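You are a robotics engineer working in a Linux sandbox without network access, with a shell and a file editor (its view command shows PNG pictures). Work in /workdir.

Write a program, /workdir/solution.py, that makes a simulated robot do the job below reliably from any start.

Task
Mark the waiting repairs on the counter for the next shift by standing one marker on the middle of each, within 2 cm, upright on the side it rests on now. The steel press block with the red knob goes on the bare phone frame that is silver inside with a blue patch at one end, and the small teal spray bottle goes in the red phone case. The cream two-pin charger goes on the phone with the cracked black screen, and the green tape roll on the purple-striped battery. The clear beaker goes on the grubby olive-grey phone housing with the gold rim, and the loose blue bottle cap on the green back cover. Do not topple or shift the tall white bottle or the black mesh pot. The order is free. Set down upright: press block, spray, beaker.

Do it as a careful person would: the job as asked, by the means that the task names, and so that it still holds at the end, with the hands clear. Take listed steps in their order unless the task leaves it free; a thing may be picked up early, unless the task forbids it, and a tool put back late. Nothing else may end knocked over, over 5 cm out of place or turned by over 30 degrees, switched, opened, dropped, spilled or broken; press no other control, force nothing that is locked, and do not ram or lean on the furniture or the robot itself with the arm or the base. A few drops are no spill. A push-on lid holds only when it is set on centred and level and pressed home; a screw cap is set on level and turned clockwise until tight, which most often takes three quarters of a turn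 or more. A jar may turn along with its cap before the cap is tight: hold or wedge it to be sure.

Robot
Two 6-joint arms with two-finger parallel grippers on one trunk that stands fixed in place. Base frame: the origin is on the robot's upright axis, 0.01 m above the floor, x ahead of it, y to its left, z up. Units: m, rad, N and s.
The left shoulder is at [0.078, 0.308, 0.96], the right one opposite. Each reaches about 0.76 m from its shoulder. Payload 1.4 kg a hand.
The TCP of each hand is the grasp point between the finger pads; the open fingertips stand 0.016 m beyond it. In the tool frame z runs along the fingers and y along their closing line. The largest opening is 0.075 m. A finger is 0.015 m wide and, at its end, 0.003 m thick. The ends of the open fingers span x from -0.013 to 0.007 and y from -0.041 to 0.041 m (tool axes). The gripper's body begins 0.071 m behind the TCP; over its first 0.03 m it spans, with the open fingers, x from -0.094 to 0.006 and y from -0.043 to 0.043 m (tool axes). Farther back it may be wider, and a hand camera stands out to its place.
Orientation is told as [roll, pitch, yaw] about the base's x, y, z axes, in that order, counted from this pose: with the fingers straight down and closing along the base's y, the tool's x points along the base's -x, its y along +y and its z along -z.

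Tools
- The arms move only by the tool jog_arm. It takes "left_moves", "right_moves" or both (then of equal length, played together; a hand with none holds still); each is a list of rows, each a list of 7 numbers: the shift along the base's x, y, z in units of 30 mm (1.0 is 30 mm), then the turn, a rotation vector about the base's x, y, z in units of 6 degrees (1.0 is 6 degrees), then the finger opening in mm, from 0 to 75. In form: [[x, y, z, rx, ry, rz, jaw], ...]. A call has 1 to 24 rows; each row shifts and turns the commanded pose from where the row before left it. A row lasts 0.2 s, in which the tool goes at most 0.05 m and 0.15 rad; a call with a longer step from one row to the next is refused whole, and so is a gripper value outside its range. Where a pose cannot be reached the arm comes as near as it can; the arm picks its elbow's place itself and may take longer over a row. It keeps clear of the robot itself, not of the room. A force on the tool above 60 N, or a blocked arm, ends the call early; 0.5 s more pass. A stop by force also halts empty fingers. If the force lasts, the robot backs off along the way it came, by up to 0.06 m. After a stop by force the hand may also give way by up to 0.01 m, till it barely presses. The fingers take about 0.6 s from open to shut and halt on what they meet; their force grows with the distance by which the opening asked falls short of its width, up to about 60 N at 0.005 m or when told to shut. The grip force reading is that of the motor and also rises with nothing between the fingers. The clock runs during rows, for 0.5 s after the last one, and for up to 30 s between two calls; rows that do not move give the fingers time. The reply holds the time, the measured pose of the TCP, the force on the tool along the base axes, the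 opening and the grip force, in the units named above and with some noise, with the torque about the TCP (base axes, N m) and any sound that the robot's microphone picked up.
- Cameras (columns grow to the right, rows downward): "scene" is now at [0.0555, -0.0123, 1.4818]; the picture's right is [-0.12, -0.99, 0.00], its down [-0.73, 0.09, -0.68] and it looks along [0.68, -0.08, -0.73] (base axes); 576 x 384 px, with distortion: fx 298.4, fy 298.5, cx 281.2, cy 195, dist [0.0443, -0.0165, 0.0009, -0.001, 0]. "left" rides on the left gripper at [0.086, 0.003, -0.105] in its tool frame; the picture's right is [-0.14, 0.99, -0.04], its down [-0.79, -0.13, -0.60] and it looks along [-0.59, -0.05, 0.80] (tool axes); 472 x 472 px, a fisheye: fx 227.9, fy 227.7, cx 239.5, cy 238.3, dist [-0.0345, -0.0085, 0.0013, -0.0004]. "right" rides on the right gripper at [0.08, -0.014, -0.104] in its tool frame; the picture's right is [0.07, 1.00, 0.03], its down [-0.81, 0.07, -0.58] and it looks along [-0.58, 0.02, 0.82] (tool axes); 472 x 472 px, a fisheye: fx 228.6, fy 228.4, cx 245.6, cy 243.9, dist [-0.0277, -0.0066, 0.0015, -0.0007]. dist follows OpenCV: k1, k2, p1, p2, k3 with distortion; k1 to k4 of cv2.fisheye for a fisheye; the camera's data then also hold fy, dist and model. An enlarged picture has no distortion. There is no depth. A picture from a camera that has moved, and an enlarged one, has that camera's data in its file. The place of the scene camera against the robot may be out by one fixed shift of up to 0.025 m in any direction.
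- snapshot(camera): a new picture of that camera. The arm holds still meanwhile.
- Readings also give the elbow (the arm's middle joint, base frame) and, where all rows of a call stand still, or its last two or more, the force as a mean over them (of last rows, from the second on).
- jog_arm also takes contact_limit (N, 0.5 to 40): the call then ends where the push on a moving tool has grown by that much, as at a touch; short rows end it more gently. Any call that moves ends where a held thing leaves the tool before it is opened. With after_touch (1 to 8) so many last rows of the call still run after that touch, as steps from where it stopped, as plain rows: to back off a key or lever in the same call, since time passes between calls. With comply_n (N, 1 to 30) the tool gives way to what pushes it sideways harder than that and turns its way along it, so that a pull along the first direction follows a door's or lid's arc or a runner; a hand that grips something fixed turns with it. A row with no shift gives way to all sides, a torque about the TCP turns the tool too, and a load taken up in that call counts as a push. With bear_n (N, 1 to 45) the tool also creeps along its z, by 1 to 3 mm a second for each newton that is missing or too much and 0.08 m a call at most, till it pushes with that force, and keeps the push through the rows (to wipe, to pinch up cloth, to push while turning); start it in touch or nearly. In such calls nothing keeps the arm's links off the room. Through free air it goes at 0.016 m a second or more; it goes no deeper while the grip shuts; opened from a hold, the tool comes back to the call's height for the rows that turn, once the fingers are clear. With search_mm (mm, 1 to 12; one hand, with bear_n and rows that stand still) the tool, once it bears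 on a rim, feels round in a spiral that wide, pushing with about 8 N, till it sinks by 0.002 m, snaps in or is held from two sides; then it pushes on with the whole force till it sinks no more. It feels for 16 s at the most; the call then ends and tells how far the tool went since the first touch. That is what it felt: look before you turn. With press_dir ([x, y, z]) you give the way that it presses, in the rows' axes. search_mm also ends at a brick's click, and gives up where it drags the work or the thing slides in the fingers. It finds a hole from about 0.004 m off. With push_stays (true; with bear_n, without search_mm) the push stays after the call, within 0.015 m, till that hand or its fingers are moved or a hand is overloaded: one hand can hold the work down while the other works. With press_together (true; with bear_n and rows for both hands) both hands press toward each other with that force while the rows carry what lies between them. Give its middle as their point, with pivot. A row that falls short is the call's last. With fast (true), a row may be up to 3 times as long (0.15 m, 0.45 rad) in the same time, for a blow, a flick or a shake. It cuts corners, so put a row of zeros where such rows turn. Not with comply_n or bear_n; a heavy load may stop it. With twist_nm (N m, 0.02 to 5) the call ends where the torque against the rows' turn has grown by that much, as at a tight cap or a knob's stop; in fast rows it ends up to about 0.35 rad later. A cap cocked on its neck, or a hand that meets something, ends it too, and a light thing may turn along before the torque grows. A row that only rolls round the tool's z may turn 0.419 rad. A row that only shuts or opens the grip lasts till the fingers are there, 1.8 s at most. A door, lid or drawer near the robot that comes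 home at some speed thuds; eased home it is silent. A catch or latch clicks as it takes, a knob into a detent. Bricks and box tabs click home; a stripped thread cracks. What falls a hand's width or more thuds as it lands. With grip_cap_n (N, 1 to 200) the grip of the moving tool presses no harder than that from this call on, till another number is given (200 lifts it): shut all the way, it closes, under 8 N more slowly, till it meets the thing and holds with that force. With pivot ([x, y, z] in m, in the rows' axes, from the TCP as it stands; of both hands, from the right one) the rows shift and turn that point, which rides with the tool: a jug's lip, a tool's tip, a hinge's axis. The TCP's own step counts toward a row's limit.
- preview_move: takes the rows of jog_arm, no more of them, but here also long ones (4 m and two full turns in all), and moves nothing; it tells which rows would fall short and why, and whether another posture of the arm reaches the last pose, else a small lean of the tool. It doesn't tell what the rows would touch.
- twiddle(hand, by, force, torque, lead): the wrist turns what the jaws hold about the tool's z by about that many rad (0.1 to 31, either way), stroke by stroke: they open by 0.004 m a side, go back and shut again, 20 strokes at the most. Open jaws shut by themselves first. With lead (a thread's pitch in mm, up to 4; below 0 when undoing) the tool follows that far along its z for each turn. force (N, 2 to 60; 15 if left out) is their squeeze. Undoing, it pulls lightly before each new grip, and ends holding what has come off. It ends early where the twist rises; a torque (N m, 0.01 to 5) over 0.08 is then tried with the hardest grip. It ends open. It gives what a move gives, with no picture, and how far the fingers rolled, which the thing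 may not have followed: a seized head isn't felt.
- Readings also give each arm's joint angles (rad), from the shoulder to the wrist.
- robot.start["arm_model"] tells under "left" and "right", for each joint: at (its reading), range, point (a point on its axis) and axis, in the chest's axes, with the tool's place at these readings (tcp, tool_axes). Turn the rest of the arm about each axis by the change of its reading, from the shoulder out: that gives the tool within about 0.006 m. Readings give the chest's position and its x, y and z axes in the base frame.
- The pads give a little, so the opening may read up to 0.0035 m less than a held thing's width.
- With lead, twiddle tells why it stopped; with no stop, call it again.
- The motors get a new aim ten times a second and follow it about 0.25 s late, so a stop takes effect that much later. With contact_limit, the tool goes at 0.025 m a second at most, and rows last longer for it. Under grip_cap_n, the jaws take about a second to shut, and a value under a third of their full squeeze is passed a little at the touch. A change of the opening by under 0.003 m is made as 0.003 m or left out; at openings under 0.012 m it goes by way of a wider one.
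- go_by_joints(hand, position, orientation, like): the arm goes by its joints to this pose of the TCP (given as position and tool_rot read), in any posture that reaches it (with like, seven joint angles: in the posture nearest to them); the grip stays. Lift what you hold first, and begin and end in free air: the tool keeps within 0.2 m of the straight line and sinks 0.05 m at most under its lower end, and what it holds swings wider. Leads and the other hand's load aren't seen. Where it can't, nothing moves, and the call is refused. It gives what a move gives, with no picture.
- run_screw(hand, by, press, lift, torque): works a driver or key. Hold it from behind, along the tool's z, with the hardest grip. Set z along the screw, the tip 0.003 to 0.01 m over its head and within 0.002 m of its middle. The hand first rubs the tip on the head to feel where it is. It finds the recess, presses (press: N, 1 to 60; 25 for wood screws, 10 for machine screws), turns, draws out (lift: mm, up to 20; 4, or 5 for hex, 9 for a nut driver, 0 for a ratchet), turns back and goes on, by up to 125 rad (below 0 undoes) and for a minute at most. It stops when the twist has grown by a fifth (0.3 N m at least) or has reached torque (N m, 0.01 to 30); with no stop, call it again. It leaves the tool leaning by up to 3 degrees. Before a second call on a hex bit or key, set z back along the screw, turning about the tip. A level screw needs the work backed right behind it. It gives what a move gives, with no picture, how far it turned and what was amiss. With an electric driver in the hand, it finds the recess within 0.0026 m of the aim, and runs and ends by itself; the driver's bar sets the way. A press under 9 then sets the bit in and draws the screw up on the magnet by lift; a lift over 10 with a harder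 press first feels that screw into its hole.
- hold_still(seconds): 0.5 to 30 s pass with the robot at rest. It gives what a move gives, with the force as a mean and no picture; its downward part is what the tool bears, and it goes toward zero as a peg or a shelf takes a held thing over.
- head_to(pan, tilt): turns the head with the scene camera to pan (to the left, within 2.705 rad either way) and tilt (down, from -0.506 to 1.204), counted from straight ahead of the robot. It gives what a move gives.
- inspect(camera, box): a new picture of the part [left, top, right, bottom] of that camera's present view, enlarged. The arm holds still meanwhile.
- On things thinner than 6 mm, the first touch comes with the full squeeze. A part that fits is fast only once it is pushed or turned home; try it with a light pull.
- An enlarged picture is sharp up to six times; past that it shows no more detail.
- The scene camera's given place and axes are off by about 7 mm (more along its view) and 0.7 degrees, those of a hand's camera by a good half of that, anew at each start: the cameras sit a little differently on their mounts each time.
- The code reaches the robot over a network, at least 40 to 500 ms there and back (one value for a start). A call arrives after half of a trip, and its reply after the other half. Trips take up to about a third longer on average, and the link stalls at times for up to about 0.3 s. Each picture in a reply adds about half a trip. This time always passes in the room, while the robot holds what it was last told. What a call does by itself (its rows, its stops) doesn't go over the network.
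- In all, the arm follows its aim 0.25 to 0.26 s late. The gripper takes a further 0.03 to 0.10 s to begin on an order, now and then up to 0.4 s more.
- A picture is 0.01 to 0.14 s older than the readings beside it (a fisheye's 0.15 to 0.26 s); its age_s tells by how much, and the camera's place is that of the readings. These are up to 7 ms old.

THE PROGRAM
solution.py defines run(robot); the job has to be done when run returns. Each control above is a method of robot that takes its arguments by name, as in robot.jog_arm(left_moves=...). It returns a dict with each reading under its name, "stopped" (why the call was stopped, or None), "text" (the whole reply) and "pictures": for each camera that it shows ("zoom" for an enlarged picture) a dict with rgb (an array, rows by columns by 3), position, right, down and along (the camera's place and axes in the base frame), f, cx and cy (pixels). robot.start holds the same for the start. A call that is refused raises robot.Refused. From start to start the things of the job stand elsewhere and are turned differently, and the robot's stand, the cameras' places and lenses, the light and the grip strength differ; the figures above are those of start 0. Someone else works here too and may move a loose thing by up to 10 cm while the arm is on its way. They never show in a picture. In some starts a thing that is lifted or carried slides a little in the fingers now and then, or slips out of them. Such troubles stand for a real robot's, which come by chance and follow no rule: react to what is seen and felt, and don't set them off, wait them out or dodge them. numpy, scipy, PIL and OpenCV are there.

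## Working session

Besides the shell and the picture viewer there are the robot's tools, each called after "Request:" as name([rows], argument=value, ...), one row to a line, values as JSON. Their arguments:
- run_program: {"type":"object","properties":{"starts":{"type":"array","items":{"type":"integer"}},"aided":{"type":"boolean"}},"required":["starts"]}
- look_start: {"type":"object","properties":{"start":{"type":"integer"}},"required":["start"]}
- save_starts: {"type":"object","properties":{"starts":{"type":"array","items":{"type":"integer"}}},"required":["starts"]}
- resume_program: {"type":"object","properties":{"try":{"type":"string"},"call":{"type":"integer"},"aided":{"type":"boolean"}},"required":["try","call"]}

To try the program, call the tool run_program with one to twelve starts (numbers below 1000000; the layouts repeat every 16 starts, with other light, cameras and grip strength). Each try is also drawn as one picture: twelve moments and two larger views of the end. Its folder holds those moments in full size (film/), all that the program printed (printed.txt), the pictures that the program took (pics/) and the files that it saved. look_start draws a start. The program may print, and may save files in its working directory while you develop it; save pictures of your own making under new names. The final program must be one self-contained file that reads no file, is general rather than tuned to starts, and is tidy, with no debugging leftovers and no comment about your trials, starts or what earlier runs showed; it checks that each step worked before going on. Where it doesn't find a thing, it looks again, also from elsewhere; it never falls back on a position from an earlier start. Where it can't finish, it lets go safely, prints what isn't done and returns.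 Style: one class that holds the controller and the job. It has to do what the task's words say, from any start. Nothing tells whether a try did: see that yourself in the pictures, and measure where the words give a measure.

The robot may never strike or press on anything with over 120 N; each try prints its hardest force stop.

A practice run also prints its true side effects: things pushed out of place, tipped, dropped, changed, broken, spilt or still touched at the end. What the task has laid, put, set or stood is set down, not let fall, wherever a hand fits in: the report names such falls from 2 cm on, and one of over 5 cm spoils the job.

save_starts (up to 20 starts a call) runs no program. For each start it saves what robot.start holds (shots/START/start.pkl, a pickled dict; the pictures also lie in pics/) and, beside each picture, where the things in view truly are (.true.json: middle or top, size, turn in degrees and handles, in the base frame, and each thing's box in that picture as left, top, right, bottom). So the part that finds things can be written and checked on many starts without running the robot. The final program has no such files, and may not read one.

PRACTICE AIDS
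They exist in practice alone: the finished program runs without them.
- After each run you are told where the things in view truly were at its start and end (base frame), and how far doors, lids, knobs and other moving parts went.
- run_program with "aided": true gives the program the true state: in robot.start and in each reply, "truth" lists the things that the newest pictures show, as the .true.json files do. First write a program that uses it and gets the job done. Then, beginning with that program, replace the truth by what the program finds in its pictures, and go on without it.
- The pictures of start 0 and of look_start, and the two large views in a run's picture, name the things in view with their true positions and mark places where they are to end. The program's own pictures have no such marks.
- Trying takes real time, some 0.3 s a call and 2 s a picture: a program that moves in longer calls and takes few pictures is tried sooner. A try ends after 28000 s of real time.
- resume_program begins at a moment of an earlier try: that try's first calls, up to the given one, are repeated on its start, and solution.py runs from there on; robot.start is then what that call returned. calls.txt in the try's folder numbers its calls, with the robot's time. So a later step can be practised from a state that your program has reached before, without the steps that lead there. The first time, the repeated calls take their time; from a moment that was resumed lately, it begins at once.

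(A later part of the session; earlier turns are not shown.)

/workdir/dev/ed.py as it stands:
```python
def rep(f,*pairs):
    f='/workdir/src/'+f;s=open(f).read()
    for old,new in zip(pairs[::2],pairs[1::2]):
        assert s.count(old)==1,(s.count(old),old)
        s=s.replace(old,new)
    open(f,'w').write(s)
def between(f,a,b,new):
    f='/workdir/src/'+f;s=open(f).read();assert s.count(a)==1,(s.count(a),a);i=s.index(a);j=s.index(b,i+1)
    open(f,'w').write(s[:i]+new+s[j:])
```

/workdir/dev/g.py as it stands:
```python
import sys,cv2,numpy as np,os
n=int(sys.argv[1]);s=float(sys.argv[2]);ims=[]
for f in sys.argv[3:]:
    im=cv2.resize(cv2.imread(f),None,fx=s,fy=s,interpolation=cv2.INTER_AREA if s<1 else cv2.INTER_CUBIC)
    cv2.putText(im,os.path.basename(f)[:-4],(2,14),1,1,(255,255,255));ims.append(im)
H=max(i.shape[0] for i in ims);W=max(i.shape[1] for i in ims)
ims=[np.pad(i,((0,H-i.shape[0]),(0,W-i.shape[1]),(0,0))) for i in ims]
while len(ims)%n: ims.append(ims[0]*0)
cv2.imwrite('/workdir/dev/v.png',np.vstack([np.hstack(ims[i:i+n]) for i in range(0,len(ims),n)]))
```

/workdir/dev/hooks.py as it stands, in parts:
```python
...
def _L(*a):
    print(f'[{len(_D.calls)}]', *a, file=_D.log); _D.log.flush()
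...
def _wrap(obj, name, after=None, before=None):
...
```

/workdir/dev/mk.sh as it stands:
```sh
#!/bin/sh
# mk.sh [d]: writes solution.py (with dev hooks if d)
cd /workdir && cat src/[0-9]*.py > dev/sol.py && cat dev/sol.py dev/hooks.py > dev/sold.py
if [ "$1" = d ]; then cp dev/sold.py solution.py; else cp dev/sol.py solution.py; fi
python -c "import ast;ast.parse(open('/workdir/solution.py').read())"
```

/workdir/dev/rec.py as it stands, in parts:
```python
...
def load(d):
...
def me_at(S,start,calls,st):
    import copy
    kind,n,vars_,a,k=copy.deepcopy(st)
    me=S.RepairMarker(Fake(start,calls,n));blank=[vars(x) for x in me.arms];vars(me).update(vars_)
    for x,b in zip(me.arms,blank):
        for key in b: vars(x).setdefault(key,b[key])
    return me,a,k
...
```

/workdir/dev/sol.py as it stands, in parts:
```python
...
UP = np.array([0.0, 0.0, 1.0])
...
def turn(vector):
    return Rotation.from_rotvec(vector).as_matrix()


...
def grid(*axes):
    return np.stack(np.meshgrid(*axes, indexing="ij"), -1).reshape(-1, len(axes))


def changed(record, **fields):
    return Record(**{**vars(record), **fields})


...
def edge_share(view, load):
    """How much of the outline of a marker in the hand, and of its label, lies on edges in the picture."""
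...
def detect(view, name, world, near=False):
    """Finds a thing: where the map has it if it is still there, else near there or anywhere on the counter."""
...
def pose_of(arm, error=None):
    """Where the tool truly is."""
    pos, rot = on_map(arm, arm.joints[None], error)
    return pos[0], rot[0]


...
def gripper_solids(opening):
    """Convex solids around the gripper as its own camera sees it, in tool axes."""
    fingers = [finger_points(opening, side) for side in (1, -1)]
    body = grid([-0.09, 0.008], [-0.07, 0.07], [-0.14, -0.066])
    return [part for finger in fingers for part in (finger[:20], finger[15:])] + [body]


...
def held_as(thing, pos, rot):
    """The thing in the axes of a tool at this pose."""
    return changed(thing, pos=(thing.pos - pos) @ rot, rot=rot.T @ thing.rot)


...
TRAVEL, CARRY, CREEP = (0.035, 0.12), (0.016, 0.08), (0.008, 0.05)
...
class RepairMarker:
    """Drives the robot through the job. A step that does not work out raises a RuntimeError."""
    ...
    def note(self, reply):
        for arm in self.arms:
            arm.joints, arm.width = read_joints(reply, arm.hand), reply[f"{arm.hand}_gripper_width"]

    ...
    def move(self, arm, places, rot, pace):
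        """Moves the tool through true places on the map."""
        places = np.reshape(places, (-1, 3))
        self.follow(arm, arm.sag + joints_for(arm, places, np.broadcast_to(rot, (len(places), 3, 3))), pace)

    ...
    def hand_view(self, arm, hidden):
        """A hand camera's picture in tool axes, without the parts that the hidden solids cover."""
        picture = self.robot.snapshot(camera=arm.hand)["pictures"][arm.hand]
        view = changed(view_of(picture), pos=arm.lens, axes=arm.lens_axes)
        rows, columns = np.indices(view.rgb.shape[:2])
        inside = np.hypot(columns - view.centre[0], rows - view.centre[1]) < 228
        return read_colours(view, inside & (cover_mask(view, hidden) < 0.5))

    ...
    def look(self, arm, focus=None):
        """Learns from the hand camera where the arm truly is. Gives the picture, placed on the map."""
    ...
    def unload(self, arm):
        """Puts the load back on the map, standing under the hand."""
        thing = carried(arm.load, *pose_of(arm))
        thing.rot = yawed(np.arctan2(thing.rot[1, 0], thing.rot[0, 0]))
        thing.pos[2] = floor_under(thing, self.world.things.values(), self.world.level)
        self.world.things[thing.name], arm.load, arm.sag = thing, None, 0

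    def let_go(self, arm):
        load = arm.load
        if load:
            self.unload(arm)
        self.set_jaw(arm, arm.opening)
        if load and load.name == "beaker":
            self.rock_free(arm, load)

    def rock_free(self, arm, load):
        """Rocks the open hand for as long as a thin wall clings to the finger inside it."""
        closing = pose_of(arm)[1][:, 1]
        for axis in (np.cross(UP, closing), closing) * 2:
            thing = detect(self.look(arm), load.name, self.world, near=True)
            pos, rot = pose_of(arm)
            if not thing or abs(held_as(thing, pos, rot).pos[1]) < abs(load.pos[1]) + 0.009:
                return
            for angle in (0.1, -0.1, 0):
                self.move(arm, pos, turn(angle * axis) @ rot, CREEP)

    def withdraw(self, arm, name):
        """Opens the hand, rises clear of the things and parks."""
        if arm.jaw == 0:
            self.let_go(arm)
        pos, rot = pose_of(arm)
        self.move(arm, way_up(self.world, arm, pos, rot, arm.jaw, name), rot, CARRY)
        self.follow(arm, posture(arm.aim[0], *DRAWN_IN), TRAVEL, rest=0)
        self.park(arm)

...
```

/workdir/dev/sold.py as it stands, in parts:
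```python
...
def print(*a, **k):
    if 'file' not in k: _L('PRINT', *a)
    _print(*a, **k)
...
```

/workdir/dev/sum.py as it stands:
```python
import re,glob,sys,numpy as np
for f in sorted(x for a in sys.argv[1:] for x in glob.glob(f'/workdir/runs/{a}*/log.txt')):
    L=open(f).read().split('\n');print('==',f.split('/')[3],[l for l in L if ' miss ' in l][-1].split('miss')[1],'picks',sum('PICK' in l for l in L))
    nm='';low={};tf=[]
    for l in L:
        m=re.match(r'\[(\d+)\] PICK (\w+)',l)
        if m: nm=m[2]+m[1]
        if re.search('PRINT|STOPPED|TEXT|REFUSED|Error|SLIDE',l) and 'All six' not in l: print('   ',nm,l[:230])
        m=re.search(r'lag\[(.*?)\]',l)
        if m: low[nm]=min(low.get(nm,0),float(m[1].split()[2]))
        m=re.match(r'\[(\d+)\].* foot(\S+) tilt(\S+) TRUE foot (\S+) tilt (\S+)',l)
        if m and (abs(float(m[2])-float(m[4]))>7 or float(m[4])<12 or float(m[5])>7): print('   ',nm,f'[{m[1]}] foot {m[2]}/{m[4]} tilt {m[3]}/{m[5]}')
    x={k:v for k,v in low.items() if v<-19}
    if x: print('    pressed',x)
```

```bash
cd /workdir/dev && ls ../runs/020_start64/pics; cat > t21.py <<'E'
import rec,json,cv2,glob,numpy as np,sol as S
start,calls,states,_=rec.load('016_start64')
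st=[s for s in states if s[0]=='look' and s[1]==39][0]
me,a,k=rec.me_at(S,start,calls,st);arm=me.arms[0]
me.note(calls[48][2]);load=arm.load;me.unload(arm);me.note(calls[49][2])
f=sorted(glob.glob('../runs/020_start64/pics/*left.png'))[-1]
pic=dict(calls[39][2]['pictures']['left']);pic['rgb']=cv2.imread(f)[...,::-1].copy()
me.robot=type('R',(),{'snapshot':lambda s,camera:{'pictures':{'left':pic}}})()
v=me.look(arm);print(v.support)
_r=S.refine
def r(*a,**k):
    t=_r(*a,**k);print(S.held_as(a[1],*S.pose_of(arm)).pos*1e3,S.held_as(t,*S.pose_of(arm)).pos*1e3,t.score,t.support);return t
S.refine=r
t=S.detect(v,'beaker',me.world,near=True);print(load.pos*1e3,t and S.held_as(t,*S.pose_of(arm)).pos*1e3)
hv=me.hand_view(arm,S.gripper_solids(arm.width));down=-S.pose_of(arm)[1][2]
for dz in (-.004,-.002,0,.002,.004): print([round(100*S.edge_share(hv,S.changed(load,pos=load.pos+[0,y,0]+dz*down))) for y in np.arange(-.02,.021,.002)])
E
python t21.py
```

```text
065_left.json
065_left.png
{'battery': 0.9393939393939394, 'phone': 1.0, 'bottle': 0.3333333333333333, 'frame': 0.768595041322314, 'case': 1.0, 'housing': 0.918918918918919, 'beaker': 0.12, 'pot': 0.2711864406779661, 'block': 0.6981132075471698}
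[ 31.6 -33.8  71.9] [ 28.3 -42.2  73.6] 0.3211517930030823 0.34782608695652173
[ 24.7 -47.2  75.4] [ 24.9 -47.6  75.3] 0.46835950016975403 0.5384615384615384
[ 8.2 21.2 83. ] [10.2 20.1 82. ] 0.36494892835617065 0.2894736842105263
[ -4.8 -48.9  93.1] [ -5.5 -50.4  93.5] 0.3343021869659424 0.34375
[ 26.5 -31.   73. ] None
[15, 38, 60, 63, 29, 22, 26, 25, 16, 15, 10, 8, 11, 10, 8, 11, 11, 13, 14, 15, 10]
[44, 49, 62, 59, 51, 37, 27, 20, 18, 10, 10, 7, 9, 8, 7, 11, 9, 10, 15, 12, 13]
[26, 20, 12, 33, 29, 31, 25, 21, 15, 14, 15, 13, 10, 8, 10, 10, 11, 11, 6, 9, 15]
[15, 3, 3, 19, 15, 15, 18, 15, 11, 13, 13, 15, 13, 9, 7, 9, 13, 11, 10, 12, 13]
[12, 5, 4, 13, 14, 9, 11, 14, 14, 13, 11, 12, 11, 8, 7, 12, 14, 12, 16, 9, 7]
```

```bash
cd /workdir/dev && python - <<'E'
from ed import *
between('60_job.py','    def rock_free(','    def withdraw(','''    def rock_free(self, arm, load):
        """Rocks the opened hand for as long as a thin wall goes along with the finger inside it."""
        pos, rot = pose_of(arm)
        inward, down = np.sign(load.pos[1]) * np.array([0, 1, 0]), -rot[2]
        shifts = grid(np.arange(-0.006, 0.019, 0.002), (-0.003, 0, 0.003))
        for axis in (np.cross(UP, rot[:, 1]), rot[:, 1]) * 2:
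            view = self.hand_view(arm, gripper_solids(arm.width))
            shares = [edge_share(view, changed(load, pos=load.pos + shift @ [inward, down])) for shift in shifts]
            if max(shares) < 0.3 or shifts[np.argmax(shares), 0] < 0.009:
                return
            for angle in (0.1, -0.1, 0):
                self.move(arm, pos, turn(angle * axis) @ rot, CREEP)

''')
E
cat >> hooks.py <<'E'
_ES = []
_wrap(_G, 'edge_share', lambda r, *a: _ES.append(r))
_wrap(RepairMarker, 'rock_free', lambda r, *a: _L('  CLING' if len(_ES) > 39 else '  free', (100 * np.reshape(_ES, (-1, 13, 3)).max(2)).astype(int).tolist()), lambda *a: _ES.clear())
E
sh mk.sh; python - <<'E'
import rec,pickle,base64,zlib
start,calls,states,_=rec.load('016_start64')
st=[s for s in states if s[0]=='look' and s[1]==39][0]
b=base64.b64encode(zlib.compress(pickle.dumps(st[2]))).decode()
open('../solution.py','w').write(open('sol.py').read()+f'''
def run(robot):
    import pickle,base64,zlib
    me=RepairMarker.__new__(RepairMarker); vars(me).update(pickle.loads(zlib.decompress(base64.b64decode("{b}")))); me.robot=robot
    me.note(robot.start); arm=me.arms[0]; arm.aim=arm.joints
    me.let_go(arm); me.withdraw(arm,"beaker")
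''')
E
```

```text
(no output)
```

Request:
resume_program(try="016_start64", call=49, aided=true)

```text
start 64: the program ran to its end; ended at 115 s after 13 calls; force stops 0; side effects: none; picture: runs/021_start64/film.png
truly, at the start (base frame, m): display press block middle [0.553, 0.067, 0.815], turned -86.0 degrees; blue phone frame middle [0.637, 0.111, 0.794], turned -3.0 degrees; water bottle cap middle [0.474, -0.28, 0.798], turned -132.0 degrees; phone back cover middle [0.47, -0.368, 0.793], turned -95.0 degrees; insulating tape middle [0.607, -0.419, 0.8], turned 8.0 degrees; purple-striped phone battery middle [0.652, -0.242, 0.793], turned -10.0 degrees; phone charger middle [0.389, -0.275, 0.802], turned -91.0 degrees; cracked phone middle [0.489, -0.055, 0.795], turned -80.0 degrees; screen cleaner spray middle [0.446, 0.016, 0.852], turned 116.0 degrees; phone case middle [0.63, -0.079, 0.795], turned 1.0 degrees; lab beaker middle [0.473, 0.09, 0.838], turned -23.0 degrees; old phone housing middle [0.462, 0.248, 0.794], turned -17.0 degrees; distilled water bottle middle [0.803, -0.157, 0.878], turned -151.0 degrees; pen pot middle [0.574, 0.345, 0.842], turned 15.0 degrees; spray button middle [0.446, 0.016, 0.925], slid to -0.0 (shut 0.0, open 0.005); phone back cover middle [0.494, -0.183, 0.805], turned 82.0 degrees
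truly, at the end (base frame, m): display press block middle [0.553, 0.067, 0.815], turned -86.0 degrees; blue phone frame middle [0.637, 0.111, 0.794], turned -3.0 degrees; water bottle cap middle [0.474, -0.28, 0.798], turned -132.0 degrees; phone back cover middle [0.47, -0.368, 0.793], turned -95.0 degrees; insulating tape middle [0.607, -0.419, 0.8], turned 8.0 degrees; purple-striped phone battery middle [0.652, -0.242, 0.793], turned -10.0 degrees; phone charger middle [0.389, -0.275, 0.802], turned -91.0 degrees; cracked phone middle [0.489, -0.055, 0.795], turned -80.0 degrees; screen cleaner spray middle [0.446, 0.016, 0.852], turned 116.0 degrees; phone case middle [0.63, -0.079, 0.795], turned 1.0 degrees; lab beaker middle [0.465, 0.242, 0.843], turned 8.0 degrees; old phone housing middle [0.462, 0.248, 0.794], turned -17.0 degrees; distilled water bottle middle [0.803, -0.157, 0.878], turned -151.0 degrees; pen pot middle [0.574, 0.345, 0.842], turned 15.0 degrees; square brass spacer middle [0.173, 0.634, 0.793], turned -15.0 degrees; charging board middle [0.158, 0.661, 0.791], turned -35.0 degrees
truly, parts that move: spray button slides from 0 (shut) to 5 (open) mm: -0 at the start, -0 to -0 on the way, -0 at the end
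```

```bash
cd /workdir && sed -i "s/PRINT|STOPPED/CLING|PRINT|STOPPED/" dev/sum.py && sh dev/mk.sh d && cp -r src dev/src_v4 && rm -rf runs/018*
```

```text
(no output)
```

Request:
run_program(starts=[64,81,82,83,84,85,86,87], aided=true)

```text
start 64: the program ran to its end; ended at 522 s after 290 calls; force stops 0; side effects: none; picture: runs/022_start64/film.png
truly, at the start (base frame, m): display press block middle [0.553, 0.067, 0.815], turned -86.0 degrees; blue phone frame middle [0.637, 0.111, 0.794], turned -3.0 degrees; water bottle cap middle [0.474, -0.28, 0.798], turned -132.0 degrees; phone back cover middle [0.47, -0.368, 0.793], turned -95.0 degrees; insulating tape middle [0.607, -0.419, 0.8], turned 8.0 degrees; purple-striped phone battery middle [0.652, -0.242, 0.793], turned -10.0 degrees; phone charger middle [0.389, -0.275, 0.802], turned -91.0 degrees; cracked phone middle [0.489, -0.055, 0.795], turned -80.0 degrees; screen cleaner spray middle [0.446, 0.016, 0.852], turned 116.0 degrees; phone case middle [0.63, -0.079, 0.795], turned 1.0 degrees; lab beaker middle [0.473, 0.09, 0.838], turned -23.0 degrees; old phone housing middle [0.462, 0.248, 0.794], turned -17.0 degrees; distilled water bottle middle [0.803, -0.157, 0.878], turned -151.0 degrees; pen pot middle [0.574, 0.345, 0.842], turned 15.0 degrees; spray button middle [0.446, 0.016, 0.925], slid to -0.0 (shut 0.0, open 0.005); phone back cover middle [0.494, -0.183, 0.805], turned 82.0 degrees
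truly, at the end (base frame, m): display press block middle [0.644, 0.108, 0.821], turned -72.0 degrees; blue phone frame middle [0.645, 0.11, 0.794], turned -3.0 degrees; water bottle cap middle [0.47, -0.368, 0.804], turned -150.0 degrees; phone back cover middle [0.47, -0.368, 0.793], turned -95.0 degrees; insulating tape middle [0.653, -0.241, 0.805], turned 32.0 degrees; purple-striped phone battery middle [0.653, -0.242, 0.793], turned -10.0 degrees; phone charger middle [0.483, -0.054, 0.811], turned -174.0 degrees; cracked phone middle [0.489, -0.055, 0.795], turned -80.0 degrees; screen cleaner spray middle [0.633, -0.077, 0.853], turned 93.0 degrees; phone case middle [0.63, -0.079, 0.795], turned 1.0 degrees; lab beaker middle [0.462, 0.247, 0.841], turned 6.0 degrees; old phone housing middle [0.464, 0.248, 0.794], turned -17.0 degrees; distilled water bottle middle [0.803, -0.157, 0.878], turned -151.0 degrees; pen pot middle [0.574, 0.345, 0.842], turned 15.0 degrees; square brass spacer middle [0.173, 0.634, 0.793], turned -15.0 degrees; charging board middle [0.158, 0.661, 0.791], turned -35.0 degrees
truly, parts that move: spray button slides from 0 (shut) to 5 (open) mm: -0 at the start, -0 to -0 on the way, -0 at the end; charger power button slides from 0 (shut) to 3 (open) mm: -0 at the start, -0 to -0 on the way, -0 at the end; drawer lock turns from 0 (shut) to 90 (open) degrees: -0 at the start, -0 to -0 on the way, -0 at the end; top drawer slides from 0 (shut) to 320 (open) mm: 0 at the start, 0 to 0 on the way, 0 at the end; pull-out work tray slides from 0 (shut) to 318 (open) mm: 0 at the start, 0 to 0 on the way, 0 at the end
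All six markers stand on their repairs.

start 81: the program ran to its end; ended at 430 s after 281 calls; force stops 0; side effects: none; picture: runs/022_start81/film.png
truly, at the start (base frame, m): display press block middle [0.616, 0.128, 0.825], turned -103.0 degrees; blue phone frame middle [0.709, 0.13, 0.803], turned 8.0 degrees; water bottle cap middle [0.587, -0.264, 0.808], turned -64.0 degrees; phone back cover middle [0.604, -0.365, 0.803], turned -82.0 degrees; insulating tape middle [0.737, -0.383, 0.809], turned 74.0 degrees; purple-striped phone battery middle [0.761, -0.215, 0.802], turned 0.0 degrees; phone charger middle [0.533, -0.27, 0.812], turned -91.0 degrees; cracked phone middle [0.579, -0.066, 0.804], turned -91.0 degrees; screen cleaner spray middle [0.567, 0.021, 0.861], turned 31.0 degrees; phone case middle [0.722, -0.06, 0.805], turned 5.0 degrees; lab beaker middle [0.523, 0.172, 0.847], turned -115.0 degrees; old phone housing middle [0.541, 0.315, 0.803], turned -96.0 degrees; distilled water bottle middle [0.897, -0.107, 0.887], turned -47.0 degrees; pen pot middle [0.783, 0.349, 0.85], turned 153.0 degrees; square brass spacer middle [0.163, 0.587, 0.802], turned -7.0 degrees; display flex cable middle [0.234, 0.638, 0.8], turned -87.0 degrees
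truly, at the end (base frame, m): display press block middle [0.713, 0.129, 0.83], turned -102.0 degrees; blue phone frame middle [0.713, 0.129, 0.803], turned 8.0 degrees; water bottle cap middle [0.608, -0.362, 0.814], turned -69.0 degrees; phone back cover middle [0.604, -0.365, 0.803], turned -82.0 degrees; insulating tape middle [0.755, -0.215, 0.814], turned 68.0 degrees; purple-striped phone battery middle [0.761, -0.215, 0.802], turned 0.0 degrees; phone charger middle [0.574, -0.068, 0.82], turned -161.0 degrees; cracked phone middle [0.579, -0.066, 0.804], turned -91.0 degrees; screen cleaner spray middle [0.717, -0.061, 0.862], turned 14.0 degrees; phone case middle [0.722, -0.06, 0.805], turned 5.0 degrees; lab beaker middle [0.543, 0.318, 0.85], turned -94.0 degrees; old phone housing middle [0.541, 0.315, 0.803], turned -96.0 degrees; distilled water bottle middle [0.897, -0.107, 0.887], turned -47.0 degrees; pen pot middle [0.783, 0.349, 0.85], turned 153.0 degrees; square brass spacer middle [0.163, 0.587, 0.802], turned -7.0 degrees; crumpled clear wrapper middle [0.129, 0.631, 0.806], its own corners [[0.062, 0.675, 0.808], [0.108, 0.611, 0.833], [0.197, 0.588, 0.805], [0.149, 0.642, 0.827]], 80% lying open
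truly, parts that move: spray button slides from 0 (shut) to 5 (open) mm: -0 at the start, -0 to -0 on the way, -0 at the end; drawer lock turns from 0 (shut) to 90 (open) degrees: -0 at the start, -0 to -0 on the way, -0 at the end; top drawer slides from 0 (shut) to 320 (open) mm: 0 at the start, 0 to 0 on the way, 0 at the end; pull-out work tray slides from 0 (shut) to 318 (open) mm: 0 at the start, 0 to 0 on the way, 0 at the end
All six markers stand on their repairs.

start 82: the program ran to its end; ended at 506 s after 278 calls; force stops 0; side effects: none; picture: runs/022_start82/film.png
truly, at the start (base frame, m): display press block middle [0.552, 0.171, 0.83], turned -166.0 degrees; blue phone frame middle [0.661, 0.164, 0.809], turned -5.0 degrees; water bottle cap middle [0.502, -0.212, 0.813], turned -97.0 degrees; phone back cover middle [0.497, -0.298, 0.808], turned -87.0 degrees; insulating tape middle [0.641, -0.271, 0.815], turned -112.0 degrees; purple-striped phone battery middle [0.674, -0.167, 0.808], turned -2.0 degrees; phone charger middle [0.434, -0.201, 0.817], turned -110.0 degrees; cracked phone middle [0.506, 0.001, 0.81], turned -97.0 degrees; screen cleaner spray middle [0.474, 0.11, 0.867], turned 6.0 degrees; phone case middle [0.644, -0.014, 0.81], turned -2.0 degrees; lab beaker middle [0.44, 0.188, 0.853], turned 9.0 degrees; old phone housing middle [0.505, 0.368, 0.809], turned -152.0 degrees; distilled water bottle middle [0.836, -0.057, 0.893], turned -111.0 degrees; pen pot middle [0.637, 0.304, 0.857], turned -54.0 degrees; phone back cover middle [0.507, -0.114, 0.82], turned 85.0 degrees; flat display box middle [0.511, -0.11, 0.811], turned -94.0 degrees
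truly, at the end (base frame, m): display press block middle [0.673, 0.164, 0.838], turned -157.0 degrees; blue phone frame middle [0.669, 0.162, 0.809], turned -5.0 degrees; water bottle cap middle [0.504, -0.299, 0.819], turned -97.0 degrees; phone back cover middle [0.498, -0.298, 0.808], turned -87.0 degrees; insulating tape middle [0.674, -0.166, 0.82], turned -112.0 degrees; purple-striped phone battery middle [0.675, -0.167, 0.808], turned -2.0 degrees; phone charger middle [0.505, 0.002, 0.826], turned -159.0 degrees; cracked phone middle [0.506, 0.001, 0.81], turned -97.0 degrees; screen cleaner spray middle [0.649, -0.013, 0.868], turned -6.0 degrees; phone case middle [0.645, -0.013, 0.81], turned -2.0 degrees; lab beaker middle [0.505, 0.367, 0.856], turned 29.0 degrees; old phone housing middle [0.505, 0.368, 0.809], turned -152.0 degrees; distilled water bottle middle [0.836, -0.057, 0.893], turned -111.0 degrees; pen pot middle [0.637, 0.304, 0.857], turned -54.0 degrees; display flex cable middle [0.217, 0.728, 0.806], turned -92.0 degrees; bubble wrap sheet middle [0.29, 0.757, 0.806], its own corners [[0.191, 0.825, 0.806], [0.188, 0.695, 0.806], [0.388, 0.69, 0.806], [0.391, 0.819, 0.806]], 100% lying open
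truly, parts that move: spray button slides from 0 (shut) to 5 (open) mm: -0 at the start, -0 to -0 on the way, -0 at the end; charger power button slides from 0 (shut) to 3 (open) mm: -0 at the start, -0 to -0 on the way, -0 at the end; top drawer slides from 0 (shut) to 320 (open) mm: 0 at the start, 0 to 0 on the way, 0 at the end; drawer lock turns from 0 (shut) to 90 (open) degrees: -0 at the start, -0 to -0 on the way, -0 at the end
All six markers stand on their repairs.

start 83: the program ran to its end; ended at 532 s after 288 calls; force stops 0; side effects: none; picture: runs/022_start83/film.png
truly, at the start (base frame, m): display press block middle [0.556, 0.13, 0.835], turned 160.0 degrees; blue phone frame middle [0.672, 0.13, 0.814], turned -7.0 degrees; water bottle cap middle [0.486, -0.243, 0.818], turned -149.0 degrees; phone back cover middle [0.472, -0.328, 0.813], turned -98.0 degrees; insulating tape middle [0.613, -0.323, 0.819], turned 114.0 degrees; purple-striped phone battery middle [0.65, -0.207, 0.812], turned 160.0 degrees; phone charger middle [0.386, -0.268, 0.822], turned -83.0 degrees; cracked phone middle [0.503, -0.028, 0.814], turned -103.0 degrees; screen cleaner spray middle [0.458, 0.065, 0.871], turned -55.0 degrees; phone case middle [0.647, -0.055, 0.815], turned -6.0 degrees; lab beaker middle [0.462, 0.159, 0.857], turned -87.0 degrees; old phone housing middle [0.533, 0.308, 0.813], turned 100.0 degrees; distilled water bottle middle [0.86, -0.142, 0.897], turned -90.0 degrees; pen pot middle [0.788, 0.321, 0.859], turned 116.0 degrees; phone back cover middle [0.504, -0.145, 0.824], turned 81.0 degrees; spray button middle [0.458, 0.065, 0.945], slid to -0.0 (shut 0.0, open 0.005)
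truly, at the end (base frame, m): display press block middle [0.68, 0.128, 0.841], turned 162.0 degrees; blue phone frame middle [0.672, 0.13, 0.814], turned -7.0 degrees; water bottle cap middle [0.473, -0.331, 0.824], turned -160.0 degrees; phone back cover middle [0.472, -0.331, 0.813], turned -98.0 degrees; insulating tape middle [0.65, -0.205, 0.824], turned 125.0 degrees; purple-striped phone battery middle [0.651, -0.207, 0.812], turned 160.0 degrees; phone charger middle [0.501, -0.034, 0.83], turned -125.0 degrees; cracked phone middle [0.503, -0.028, 0.814], turned -103.0 degrees; screen cleaner spray middle [0.649, -0.056, 0.873], turned -73.0 degrees; phone case middle [0.647, -0.055, 0.815], turned -6.0 degrees; lab beaker middle [0.531, 0.31, 0.86], turned -18.0 degrees; old phone housing middle [0.533, 0.308, 0.813], turned 100.0 degrees; distilled water bottle middle [0.86, -0.142, 0.897], turned -90.0 degrees; pen pot middle [0.788, 0.321, 0.859], turned 116.0 degrees; square brass spacer middle [0.201, 0.678, 0.812], turned -16.0 degrees; crumpled clear wrapper middle [0.174, 0.725, 0.816], its own corners [[0.118, 0.781, 0.818], [0.152, 0.715, 0.836], [0.231, 0.669, 0.816], [0.196, 0.73, 0.837]], 80% lying open
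truly, parts that move: spray button slides from 0 (shut) to 5 (open) mm: -0 at the start, -0 to -0 on the way, -0 at the end; drawer lock turns from 0 (shut) to 90 (open) degrees: -0 at the start, -0 to -0 on the way, -0 at the end; charger power button slides from 0 (shut) to 3 (open) mm: -0 at the start, -0 to -0 on the way, -0 at the end; top drawer slides from 0 (shut) to 320 (open) mm: 0 at the start, 0 to 0 on the way, 0 at the end; pull-out work tray slides from 0 (shut) to 318 (open) mm: 0 at the start, 0 to 0 on the way, 0 at the end
All six markers stand on their repairs.

start 84: the program ran to its end; ended at 505 s after 282 calls; force stops 0; side effects: none; picture: runs/022_start84/film.png
truly, at the start (base frame, m): display press block middle [0.572, 0.25, 0.825], turned -67.0 degrees; blue phone frame middle [0.707, 0.247, 0.803], turned 3.0 degrees; water bottle cap middle [0.578, -0.16, 0.808], turned -49.0 degrees; phone back cover middle [0.595, -0.259, 0.803], turned -91.0 degrees; insulating tape middle [0.745, -0.219, 0.809], turned 28.0 degrees; purple-striped phone battery middle [0.738, -0.097, 0.802], turned 6.0 degrees; phone charger middle [0.516, -0.165, 0.812], turned -79.0 degrees; cracked phone middle [0.562, 0.053, 0.804], turned -76.0 degrees; screen cleaner spray middle [0.492, 0.114, 0.861], turned -9.0 degrees; phone case middle [0.708, 0.045, 0.805], turned 5.0 degrees; lab beaker middle [0.492, 0.209, 0.847], turned 86.0 degrees; old phone housing middle [0.489, 0.383, 0.803], turned 43.0 degrees; distilled water bottle middle [0.942, 0.007, 0.887], turned -138.0 degrees; pen pot middle [0.753, 0.481, 0.85], turned -67.0 degrees; spray button middle [0.492, 0.114, 0.935], slid to -0.0 (shut 0.0, open 0.005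); square brass spacer middle [0.131, 0.681, 0.802], turned -5.0 degrees
truly, at the end (base frame, m): display press block middle [0.705, 0.248, 0.828], turned -83.0 degrees; blue phone frame middle [0.706, 0.247, 0.803], turned 4.0 degrees; water bottle cap middle [0.595, -0.261, 0.814], turned -8.0 degrees; phone back cover middle [0.595, -0.259, 0.803], turned -91.0 degrees; insulating tape middle [0.731, -0.098, 0.814], turned 60.0 degrees; purple-striped phone battery middle [0.738, -0.097, 0.802], turned 6.0 degrees; phone charger middle [0.576, -0.174, 0.812], turned -79.0 degrees; cracked phone middle [0.562, 0.053, 0.804], turned -76.0 degrees; screen cleaner spray middle [0.712, 0.043, 0.862], turned -8.0 degrees; phone case middle [0.71, 0.044, 0.804], turned 5.0 degrees; lab beaker middle [0.489, 0.378, 0.85], turned 99.0 degrees; old phone housing middle [0.488, 0.382, 0.803], turned 43.0 degrees; distilled water bottle middle [0.942, 0.007, 0.887], turned -138.0 degrees; pen pot middle [0.753, 0.481, 0.85], turned -67.0 degrees; display flex cable middle [0.2, 0.733, 0.8], turned -85.0 degrees; bubble wrap sheet middle [0.269, 0.771, 0.8], its own corners [[0.164, 0.827, 0.8], [0.175, 0.697, 0.8], [0.375, 0.715, 0.8], [0.363, 0.844, 0.8]], 100% lying open
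truly, parts that move: spray button slides from 0 (shut) to 5 (open) mm: -0 at the start, -0 to -0 on the way, -0 at the end; drawer lock turns from 0 (shut) to 90 (open) degrees: -0 at the start, -0 to -0 on the way, -0 at the end; charger power button slides from 0 (shut) to 3 (open) mm: -0 at the start, -0 to -0 on the way, -0 at the end; pull-out work tray slides from 0 (shut) to 318 (open) mm: 0 at the start, 0 to 0 on the way, 0 at the end
charger: something has been moved
block: it slipped out of the fingers
Not done: charger on the phone

start 85: the program ran to its end; ended at 476 s after 306 calls; force stops 0; side effects: none; picture: runs/022_start85/film.png
truly, at the start (base frame, m): display press block middle [0.616, 0.144, 0.827], turned 101.0 degrees; blue phone frame middle [0.746, 0.185, 0.806], turned -10.0 degrees; water bottle cap middle [0.532, -0.206, 0.81], turned -65.0 degrees; phone back cover middle [0.534, -0.29, 0.805], turned -77.0 degrees; insulating tape middle [0.693, -0.314, 0.812], turned -89.0 degrees; purple-striped phone battery middle [0.715, -0.19, 0.805], turned 86.0 degrees; phone charger middle [0.451, -0.238, 0.814], turned -112.0 degrees; cracked phone middle [0.559, -0.004, 0.806], turned -100.0 degrees; screen cleaner spray middle [0.518, 0.099, 0.864], turned 142.0 degrees; phone case middle [0.701, -0.033, 0.807], turned 2.0 degrees; lab beaker middle [0.53, 0.171, 0.85], turned -175.0 degrees; old phone housing middle [0.59, 0.328, 0.806], turned -4.0 degrees; distilled water bottle middle [0.851, -0.085, 0.89], turned -169.0 degrees; pen pot middle [0.809, 0.428, 0.85], turned -64.0 degrees; square brass spacer middle [0.264, 0.709, 0.805], turned -16.0 degrees; phone back cover middle [0.565, -0.115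, 0.817], turned 81.0 degrees
truly, at the end (base frame, m): display press block middle [0.746, 0.187, 0.833], turned 103.0 degrees; blue phone frame middle [0.746, 0.185, 0.806], turned -10.0 degrees; water bottle cap middle [0.539, -0.292, 0.816], turned -41.0 degrees; phone back cover middle [0.534, -0.29, 0.805], turned -77.0 degrees; insulating tape middle [0.715, -0.189, 0.816], turned -65.0 degrees; purple-striped phone battery middle [0.715, -0.19, 0.805], turned 86.0 degrees; phone charger middle [0.558, -0.004, 0.823], turned -148.0 degrees; cracked phone middle [0.559, -0.004, 0.806], turned -100.0 degrees; screen cleaner spray middle [0.703, -0.033, 0.865], turned 131.0 degrees; phone case middle [0.701, -0.033, 0.807], turned 2.0 degrees; lab beaker middle [0.593, 0.325, 0.853], turned -166.0 degrees; old phone housing middle [0.591, 0.328, 0.806], turned -4.0 degrees; distilled water bottle middle [0.851, -0.085, 0.89], turned -169.0 degrees; pen pot middle [0.809, 0.428, 0.85], turned -64.0 degrees; square brass spacer middle [0.264, 0.709, 0.805], turned -16.0 degrees; charging board middle [0.25, 0.737, 0.803], turned -36.0 degrees
truly, parts that move: spray button slides from 0 (shut) to 5 (open) mm: -0 at the start, -0 to -0 on the way, -0 at the end; charger power button slides from 0 (shut) to 3 (open) mm: -0 at the start, -0 to -0 on the way, -0 at the end; drawer lock turns from 0 (shut) to 90 (open) degrees: -0 at the start, -0 to -0 on the way, -0 at the end; pull-out work tray slides from 0 (shut) to 318 (open) mm: 0 at the start, 0 to 0 on the way, 0 at the end
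beaker: something has been moved
All six markers stand on their repairs.

start 86: the program ran to its end; ended at 530 s after 279 calls; force stops 0; side effects: none; picture: runs/022_start86/film.png
truly, at the start (base frame, m): display press block middle [0.564, 0.169, 0.827], turned 135.0 degrees; blue phone frame middle [0.657, 0.159, 0.806], turned 13.0 degrees; water bottle cap middle [0.498, -0.209, 0.81], turned -64.0 degrees; phone back cover middle [0.512, -0.308, 0.805], turned -90.0 degrees; insulating tape middle [0.653, -0.341, 0.812], turned 153.0 degrees; purple-striped phone battery middle [0.676, -0.172, 0.805], turned 1.0 degrees; phone charger middle [0.439, -0.211, 0.814], turned -78.0 degrees; cracked phone middle [0.519, -0.016, 0.806], turned -95.0 degrees; screen cleaner spray middle [0.492, 0.07, 0.864], turned -88.0 degrees; phone case middle [0.656, -0.027, 0.807], turned -2.0 degrees; lab beaker middle [0.466, 0.156, 0.85], turned -90.0 degrees; old phone housing middle [0.555, 0.382, 0.806], turned -107.0 degrees; distilled water bottle middle [0.853, -0.072, 0.89], turned -96.0 degrees; pen pot middle [0.782, 0.425, 0.85], turned -15.0 degrees; spray button middle [0.492, 0.07, 0.937], slid to -0.0 (shut 0.0, open 0.005); square brass spacer middle [0.176, 0.684, 0.805], turned -13.0 degrees
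truly, at the end (base frame, m): display press block middle [0.666, 0.159, 0.835], turned 137.0 degrees; blue phone frame middle [0.664, 0.157, 0.806], turned 13.0 degrees; water bottle cap middle [0.516, -0.307, 0.816], turned -69.0 degrees; phone back cover middle [0.512, -0.308, 0.805], turned -90.0 degrees; insulating tape middle [0.677, -0.173, 0.816], turned 169.0 degrees; purple-striped phone battery middle [0.676, -0.172, 0.805], turned 1.0 degrees; phone charger middle [0.516, -0.017, 0.823], turned -155.0 degrees; cracked phone middle [0.52, -0.016, 0.806], turned -95.0 degrees; screen cleaner spray middle [0.66, -0.027, 0.865], turned -93.0 degrees; phone case middle [0.656, -0.027, 0.807], turned -2.0 degrees; lab beaker middle [0.556, 0.381, 0.853], turned -68.0 degrees; old phone housing middle [0.554, 0.381, 0.806], turned -107.0 degrees; distilled water bottle middle [0.853, -0.072, 0.89], turned -96.0 degrees; pen pot middle [0.782, 0.425, 0.85], turned -15.0 degrees; crumpled clear wrapper middle [0.147, 0.728, 0.808], its own corners [[0.089, 0.783, 0.811], [0.125, 0.718, 0.829], [0.206, 0.674, 0.81], [0.166, 0.734, 0.828]], 80% lying open; display flex cable middle [0.252, 0.727, 0.803], turned -93.0 degrees
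truly, parts that move: spray button slides from 0 (shut) to 5 (open) mm: -0 at the start, -0 to -0 on the way, -0 at the end; charger power button slides from 0 (shut) to 3 (open) mm: -0 at the start, -0 to -0 on the way, -0 at the end; drawer lock turns from 0 (shut) to 90 (open) degrees: -0 at the start, -0 to -0 on the way, -0 at the end; top drawer slides from 0 (shut) to 320 (open) mm: 0 at the start, 0 to 0 on the way, 0 at the end; pull-out work tray slides from 0 (shut) to 318 (open) mm: 0 at the start, 0 to 0 on the way, 0 at the end
All six markers stand on their repairs.

start 87: the program ran to its end; ended at 517 s after 283 calls; force stops 0; side effects: none; picture: runs/022_start87/film.png
truly, at the start (base frame, m): display press block middle [0.538, 0.243, 0.825], turned 66.0 degrees; blue phone frame middle [0.638, 0.267, 0.804], turned 14.0 degrees; water bottle cap middle [0.536, -0.129, 0.808], turned -62.0 degrees; phone back cover middle [0.551, -0.215, 0.803], turned -80.0 degrees; insulating tape middle [0.7, -0.248, 0.809], turned 155.0 degrees; purple-striped phone battery middle [0.7, -0.06, 0.802], turned 19.0 degrees; phone charger middle [0.463, -0.134, 0.812], turned -93.0 degrees; cracked phone middle [0.518, 0.08, 0.804], turned -92.0 degrees; screen cleaner spray middle [0.479, 0.16, 0.861], turned -118.0 degrees; phone case middle [0.662, 0.082, 0.805], turned 5.0 degrees; lab beaker middle [0.435, 0.225, 0.847], turned 27.0 degrees; old phone housing middle [0.462, 0.465, 0.803], turned -36.0 degrees; distilled water bottle middle [0.805, 0.047, 0.887], turned -2.0 degrees; pen pot middle [0.699, 0.5, 0.848], turned -78.0 degrees; spray button middle [0.479, 0.16, 0.935], slid to -0.0 (shut 0.0, open 0.005);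 phone back cover middle [0.539, -0.034, 0.814], turned 92.0 degrees
truly, at the end (base frame, m): display press block middle [0.641, 0.268, 0.832], turned 72.0 degrees; blue phone frame middle [0.638, 0.267, 0.804], turned 14.0 degrees; water bottle cap middle [0.553, -0.213, 0.814], turned -2.0 degrees; phone back cover middle [0.551, -0.215, 0.803], turned -80.0 degrees; insulating tape middle [0.702, -0.061, 0.814], turned -164.0 degrees; purple-striped phone battery middle [0.7, -0.06, 0.802], turned 19.0 degrees; phone charger middle [0.517, 0.078, 0.82], turned -135.0 degrees; cracked phone middle [0.518, 0.08, 0.804], turned -92.0 degrees; screen cleaner spray middle [0.668, 0.078, 0.863], turned -118.0 degrees; phone case middle [0.662, 0.082, 0.805], turned 5.0 degrees; lab beaker middle [0.461, 0.475, 0.85], turned 60.0 degrees; old phone housing middle [0.457, 0.469, 0.803], turned -35.0 degrees; distilled water bottle middle [0.805, 0.047, 0.887], turned -2.0 degrees; pen pot middle [0.699, 0.5, 0.848], turned -78.0 degrees; bubble wrap sheet middle [0.216, 0.804, 0.8], its own corners [[0.111, 0.859, 0.8], [0.123, 0.73, 0.8], [0.322, 0.749, 0.8], [0.31, 0.878, 0.8]], 100% lying open; dusting brush middle [0.467, 0.547, 0.713], turned -149.0 degrees
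truly, parts that move: spray button slides from 0 (shut) to 5 (open) mm: -0 at the start, -0 to -0 on the way, -0 at the end; drawer lock turns from 0 (shut) to 90 (open) degrees: -0 at the start, -0 to -0 on the way, -0 at the end; pull-out work tray slides from 0 (shut) to 318 (open) mm: 0 at the start, 0 to 0 on the way, 0 at the end
All six markers stand on their repairs.
```

```bash
cd /workdir && python dev/sum.py 022; grep -h "  free" runs/022*/log.txt
```

```text
== 022_start64  bea2 tap1 cap1 spr3 cha3 blo3 TRUE bea2 tap1 cap0 spr4 cha6 blo2 picks 6
== 022_start81  bea1 tap6 cap5 spr5 cha1 blo1 TRUE bea4 tap6 cap5 spr5 cha5 blo0 picks 6
    spray148 [177] foot 36.1/28 tilt 0.3/1
== 022_start82  bea1 tap1 cap5 spr4 cha4 blo7 TRUE bea1 tap1 cap6 spr4 cha1 blo4 picks 6
== 022_start83  bea1 tap2 cap1 spr1 cha2 blo9 TRUE bea3 tap2 cap1 spr2 cha6 blo8 picks 6
    charger200 [215]   SLIDE 4.5
== 022_start84  bea2 tap7 cap1 spr2 cha223 blo3 TRUE bea4 tap7 cap2 spr2 cha227 blo1 picks 7
    charger193 [200] PRINT charger: something has been moved
    block209 [225]   SLIDE 10.5
    block209 [228] STOPPED stopped in row 6 (left hand): the held thing left the tool; the commanded pose is now the measured one
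    block209 [228]    TEXT stopped in row 6 (left hand): the held thing left the tool; the commanded pose is now the measured one
    block209 [228] PRINT block: it slipped out of the fingers
    block238 [282] PRINT Not done: charger on the phone
== 022_start85  bea4 tap1 cap4 spr1 cha4 blo2 TRUE bea4 tap1 cap5 spr2 cha1 blo2 picks 7
    beaker15 [22] PRINT beaker: something has been moved
== 022_start86  bea2 tap2 cap3 spr4 cha1 blo4 TRUE bea2 tap1 cap4 spr4 cha4 blo3 picks 6
== 022_start87  bea10 tap2 cap3 spr6 cha3 blo5 TRUE bea7 tap2 cap3 spr7 cha2 blo3 picks 6
[52]   free [[18, 23, 25, 35, 57, 79, 49, 31, 27, 30, 30, 35, 42]]
[48]   free [[15, 14, 22, 30, 62, 67, 31, 17, 16, 17, 18, 17, 15]]
[53]   free [[16, 20, 21, 46, 45, 21, 22, 20, 17, 16, 17, 22, 12]]
[50]   free [[23, 50, 74, 59, 24, 16, 15, 11, 15, 19, 18, 21, 18]]
[52]   free [[21, 29, 35, 36, 44, 51, 48, 32, 34, 29, 27, 28, 29]]
[65]   free [[16, 15, 19, 23, 40, 58, 52, 30, 22, 20, 19, 19, 21]]
[52]   free [[24, 26, 38, 37, 35, 47, 52, 35, 26, 26, 25, 25, 24]]
[51]   free [[16, 14, 12, 10, 9, 9, 11, 17, 22, 26, 22, 22, 24]]
```

```bash
cd /workdir && grep -E "plan charger|SURVEY" runs/022_start84/log.txt | cut -c1-250; awk '/PICK beaker/{p=1} /WITHDRAW/{p=0} p' runs/022_start87/log.txt | tail -24 | cut -c1-170; cd runs; python ../dev/g.py 2 0.7 022_start84/o209_survey.png $(ls 022_start87/pics/06*left.png | tail -1)
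```

```text
[15] SURVEY cpu18 mem246 level 0.8217 missing set() spr93/100 blo89/74 cap100/100 tap100/80 bot86/100 pot86/90 cas93/93 cov95/94 bat95/100 fra81/100 hou92/89 box88/100 pho100/99 cha99/90 bea84/91
[61] SURVEY cpu36 mem330 level 0.8217 missing set() spr94/100 blo95/100 cap100/98 tap100/78 bot86/100 pot86/92 cas93/95 cov95/96 bat95/100 fra81/100 hou89/81 box88/100 pho100/99 cha98/88 bea98/99
[102] SURVEY cpu50 mem347 level 0.8217 missing set() spr94/100 blo95/100 tap100/79 bot86/100 pot86/93 cas93/94 cov95/94 bat95/100 fra81/100 hou90/82 box88/100 pho100/99 cha98/91 bea98/99 cap100/100
[147] SURVEY cpu61 mem347 level 0.8217 missing set() spr94/100 blo95/100 bot86/100 pot86/92 cas93/94 cov95/94 bat75/100 fra82/100 hou89/82 box88/100 pho100/99 cha98/89 bea98/99 cap100/100 tap100/100
[193] SURVEY cpu85 mem347 level 0.8217 missing set() blo95/100 bot86/100 pot86/93 cas91/97 cov95/94 bat75/100 fra81/100 hou90/80 box88/100 pho99/99 cha99/93 bea98/99 cap100/100 tap100/99 spr90/95
[193]  plan charger right tilt36 h101>36 at[ 512.3 -147.4   19.3] open0.052 cost 1.1,0.2,2.2 err[ 0.1 -0.4  1.  -1.3  0.  -0.3][-5.5 13.2 21.5]
[196]  plan charger right tilt36 h101>36 at[ 512.3 -147.4   19.3] open0.052 cost 1.1,0.2,2.2 err[ 0.1 -0.6  0.4 -0.9 -0.2 -0.3][-8.2 14.3 21. ]
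[198]  plan charger right tilt36 h101>36 at[ 512.3 -147.4   19.3] open0.052 cost 1.1,0.2,2.2 err[ 0.2 -0.5  0.2 -0.4 -0.4 -0.5][-4.7 13.2 21. ]
[209] SURVEY cpu97 mem347 level 0.8217 missing set() blo95/100 bot86/100 pot86/92 cas91/95 cov95/94 bat75/100 fra81/100 hou89/81 box88/100 pho99/99 cha97/95 bea98/99 cap100/100 tap100/100 spr91/95
[209]  plan charger None
[238] SURVEY cpu110 mem347 level 0.8217 missing set() bot86/100 pot86/93 cas91/95 cov95/94 bat75/100 fra79/100 hou89/80 box88/100 pho99/99 cha97/91 bea97/99 cap100/100 tap100/99 spr90/95 blo89/83
[238]  plan charger None
[282] SURVEY cpu122 mem347 level 0.8217 missing set() bot86/100 pot86/93 cas91/97 cov95/94 bat75/100 fra80/100 hou90/82 box88/100 pho99/99 cha97/89 bea97/99 cap100/100 tap100/100 spr91/95 blo81/97
[282]  plan charger None
[36]      l at[426.5 399.4 113.8] lag[3.1 1.3 2.2] w5.3 g15.6 F[-2.9 -1.6 -2.1] el1.79 foot28.1 tilt0.4
[37]   load l at[426.5 399.4 113.8] lag[3.1 1.3 2.2] w5.3 g15.6 F[-2.9 -1.6 -2.1] el1.79 foot28.1 tilt0.4 TRUE foot 29 tilt 1
[37]   reg housing d [ 0.8 -0.9 -0.9] [-0.3  0.1 -0.1] sd [3.1 3.3 3.7] bat100 blo87 bot52 cas100 fra100 hou88 pho97 spr100
[37]   carry
[38]      l at[429.6 451.  114.3] lag[2.8 1.3 1.9] w5.3 g15.7 F[-3.3 -2.2 -2.6] el1.70 foot28.6 tilt0.4
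[39]   load l at[429.6 451.  114.3] lag[2.8 1.3 1.9] w5.3 g15.7 F[-3.3 -2.2 -2.6] el1.70 foot28.6 tilt0.4 TRUE foot 29 tilt 1
[39]   reg housing d [-0.4  0.3 -2.3] [-0.4  0.1 -0.2] sd [3.2 3.5 3.9] blo86 bot71 cas95 fra100 hou100
[39]   carry
[40]      l at[432.6 474.  102.4] lag[ 2.5  0.7 -0.2] w5.3 g16.3 F[ 1.2 -0.2 -0.1] el1.66 foot16.6 tilt0.4
[40]   settle 0.003
[41]      l at[433.4 473.7 100.3] lag[ 2.3  0.7 -1.5] w5.3 g16.0 F[-1.3 -0.5 -0.3] el1.66 foot14.7 tilt0.2
[41]   set_down 0.8887559323338656
[42]      l at[434.3 474.2  98.5] lag[ 1.3  0.3 -2.7] w5.3 g16.1 F[-0.1  0.   0.2] el1.67 foot12.9 tilt0.3
[43]      l at[434.1 474.1  95.3] lag[ 1.5  0.3 -2.5] w5.3 g15.9 F[0.4 0.6 1.2] el1.67 foot9.7 tilt0.2
[44]      l at[434.4 474.2  92.8] lag[ 1.2  0.2 -3. ] w5.3 g16.3 F[ 1.6 -0.1  1.5] el1.68 foot7.1 tilt0.3
[45]      l at[434.5 474.3  89.3] lag[ 1.1  0.1 -2.5] w5.3 g16.3 F[ 0.5 -0.7  1.7] el1.69 foot3.6 tilt0.3
[46]      l at[433.9 474.   85.9] lag[ 1.6  0.4 -2.1] w5.3 g16.1 F[1.3 0.  0.2] el1.70 foot0.3 tilt0.2
[47]      l at[434.9 474.4  85.1] lag[ 0.7 -0.1 -4.3] w5.3 g15.9 F[0.5 0.6 1.7] el1.70 foot-0.5 tilt0.5
[48]      l at[435.9 475.3  85. ] lag[-0.4 -0.9 -7.2] w5.3 g15.8 F[-0.1 -0.4  1.6] el1.71 foot-0.7 tilt0.8
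[49]      l at[435.1 475.2  84.8] lag[0.7 0.1 0.2] w5.3 g15.8 F[-0.9 -0.2 -0.8] el1.71 foot-0.9 tilt0.7
[49]   let_go
[50]      l at[436.1 474.6  85.4] lag[-0.2  0.7 -0.4] w31.5 g0.1 F[-0.3  0.1 -0.4] el1.70
[50]   rock_free
[51]   free [[16, 14, 12, 10, 9, 9, 11, 17, 22, 26, 22, 22, 24]]
```

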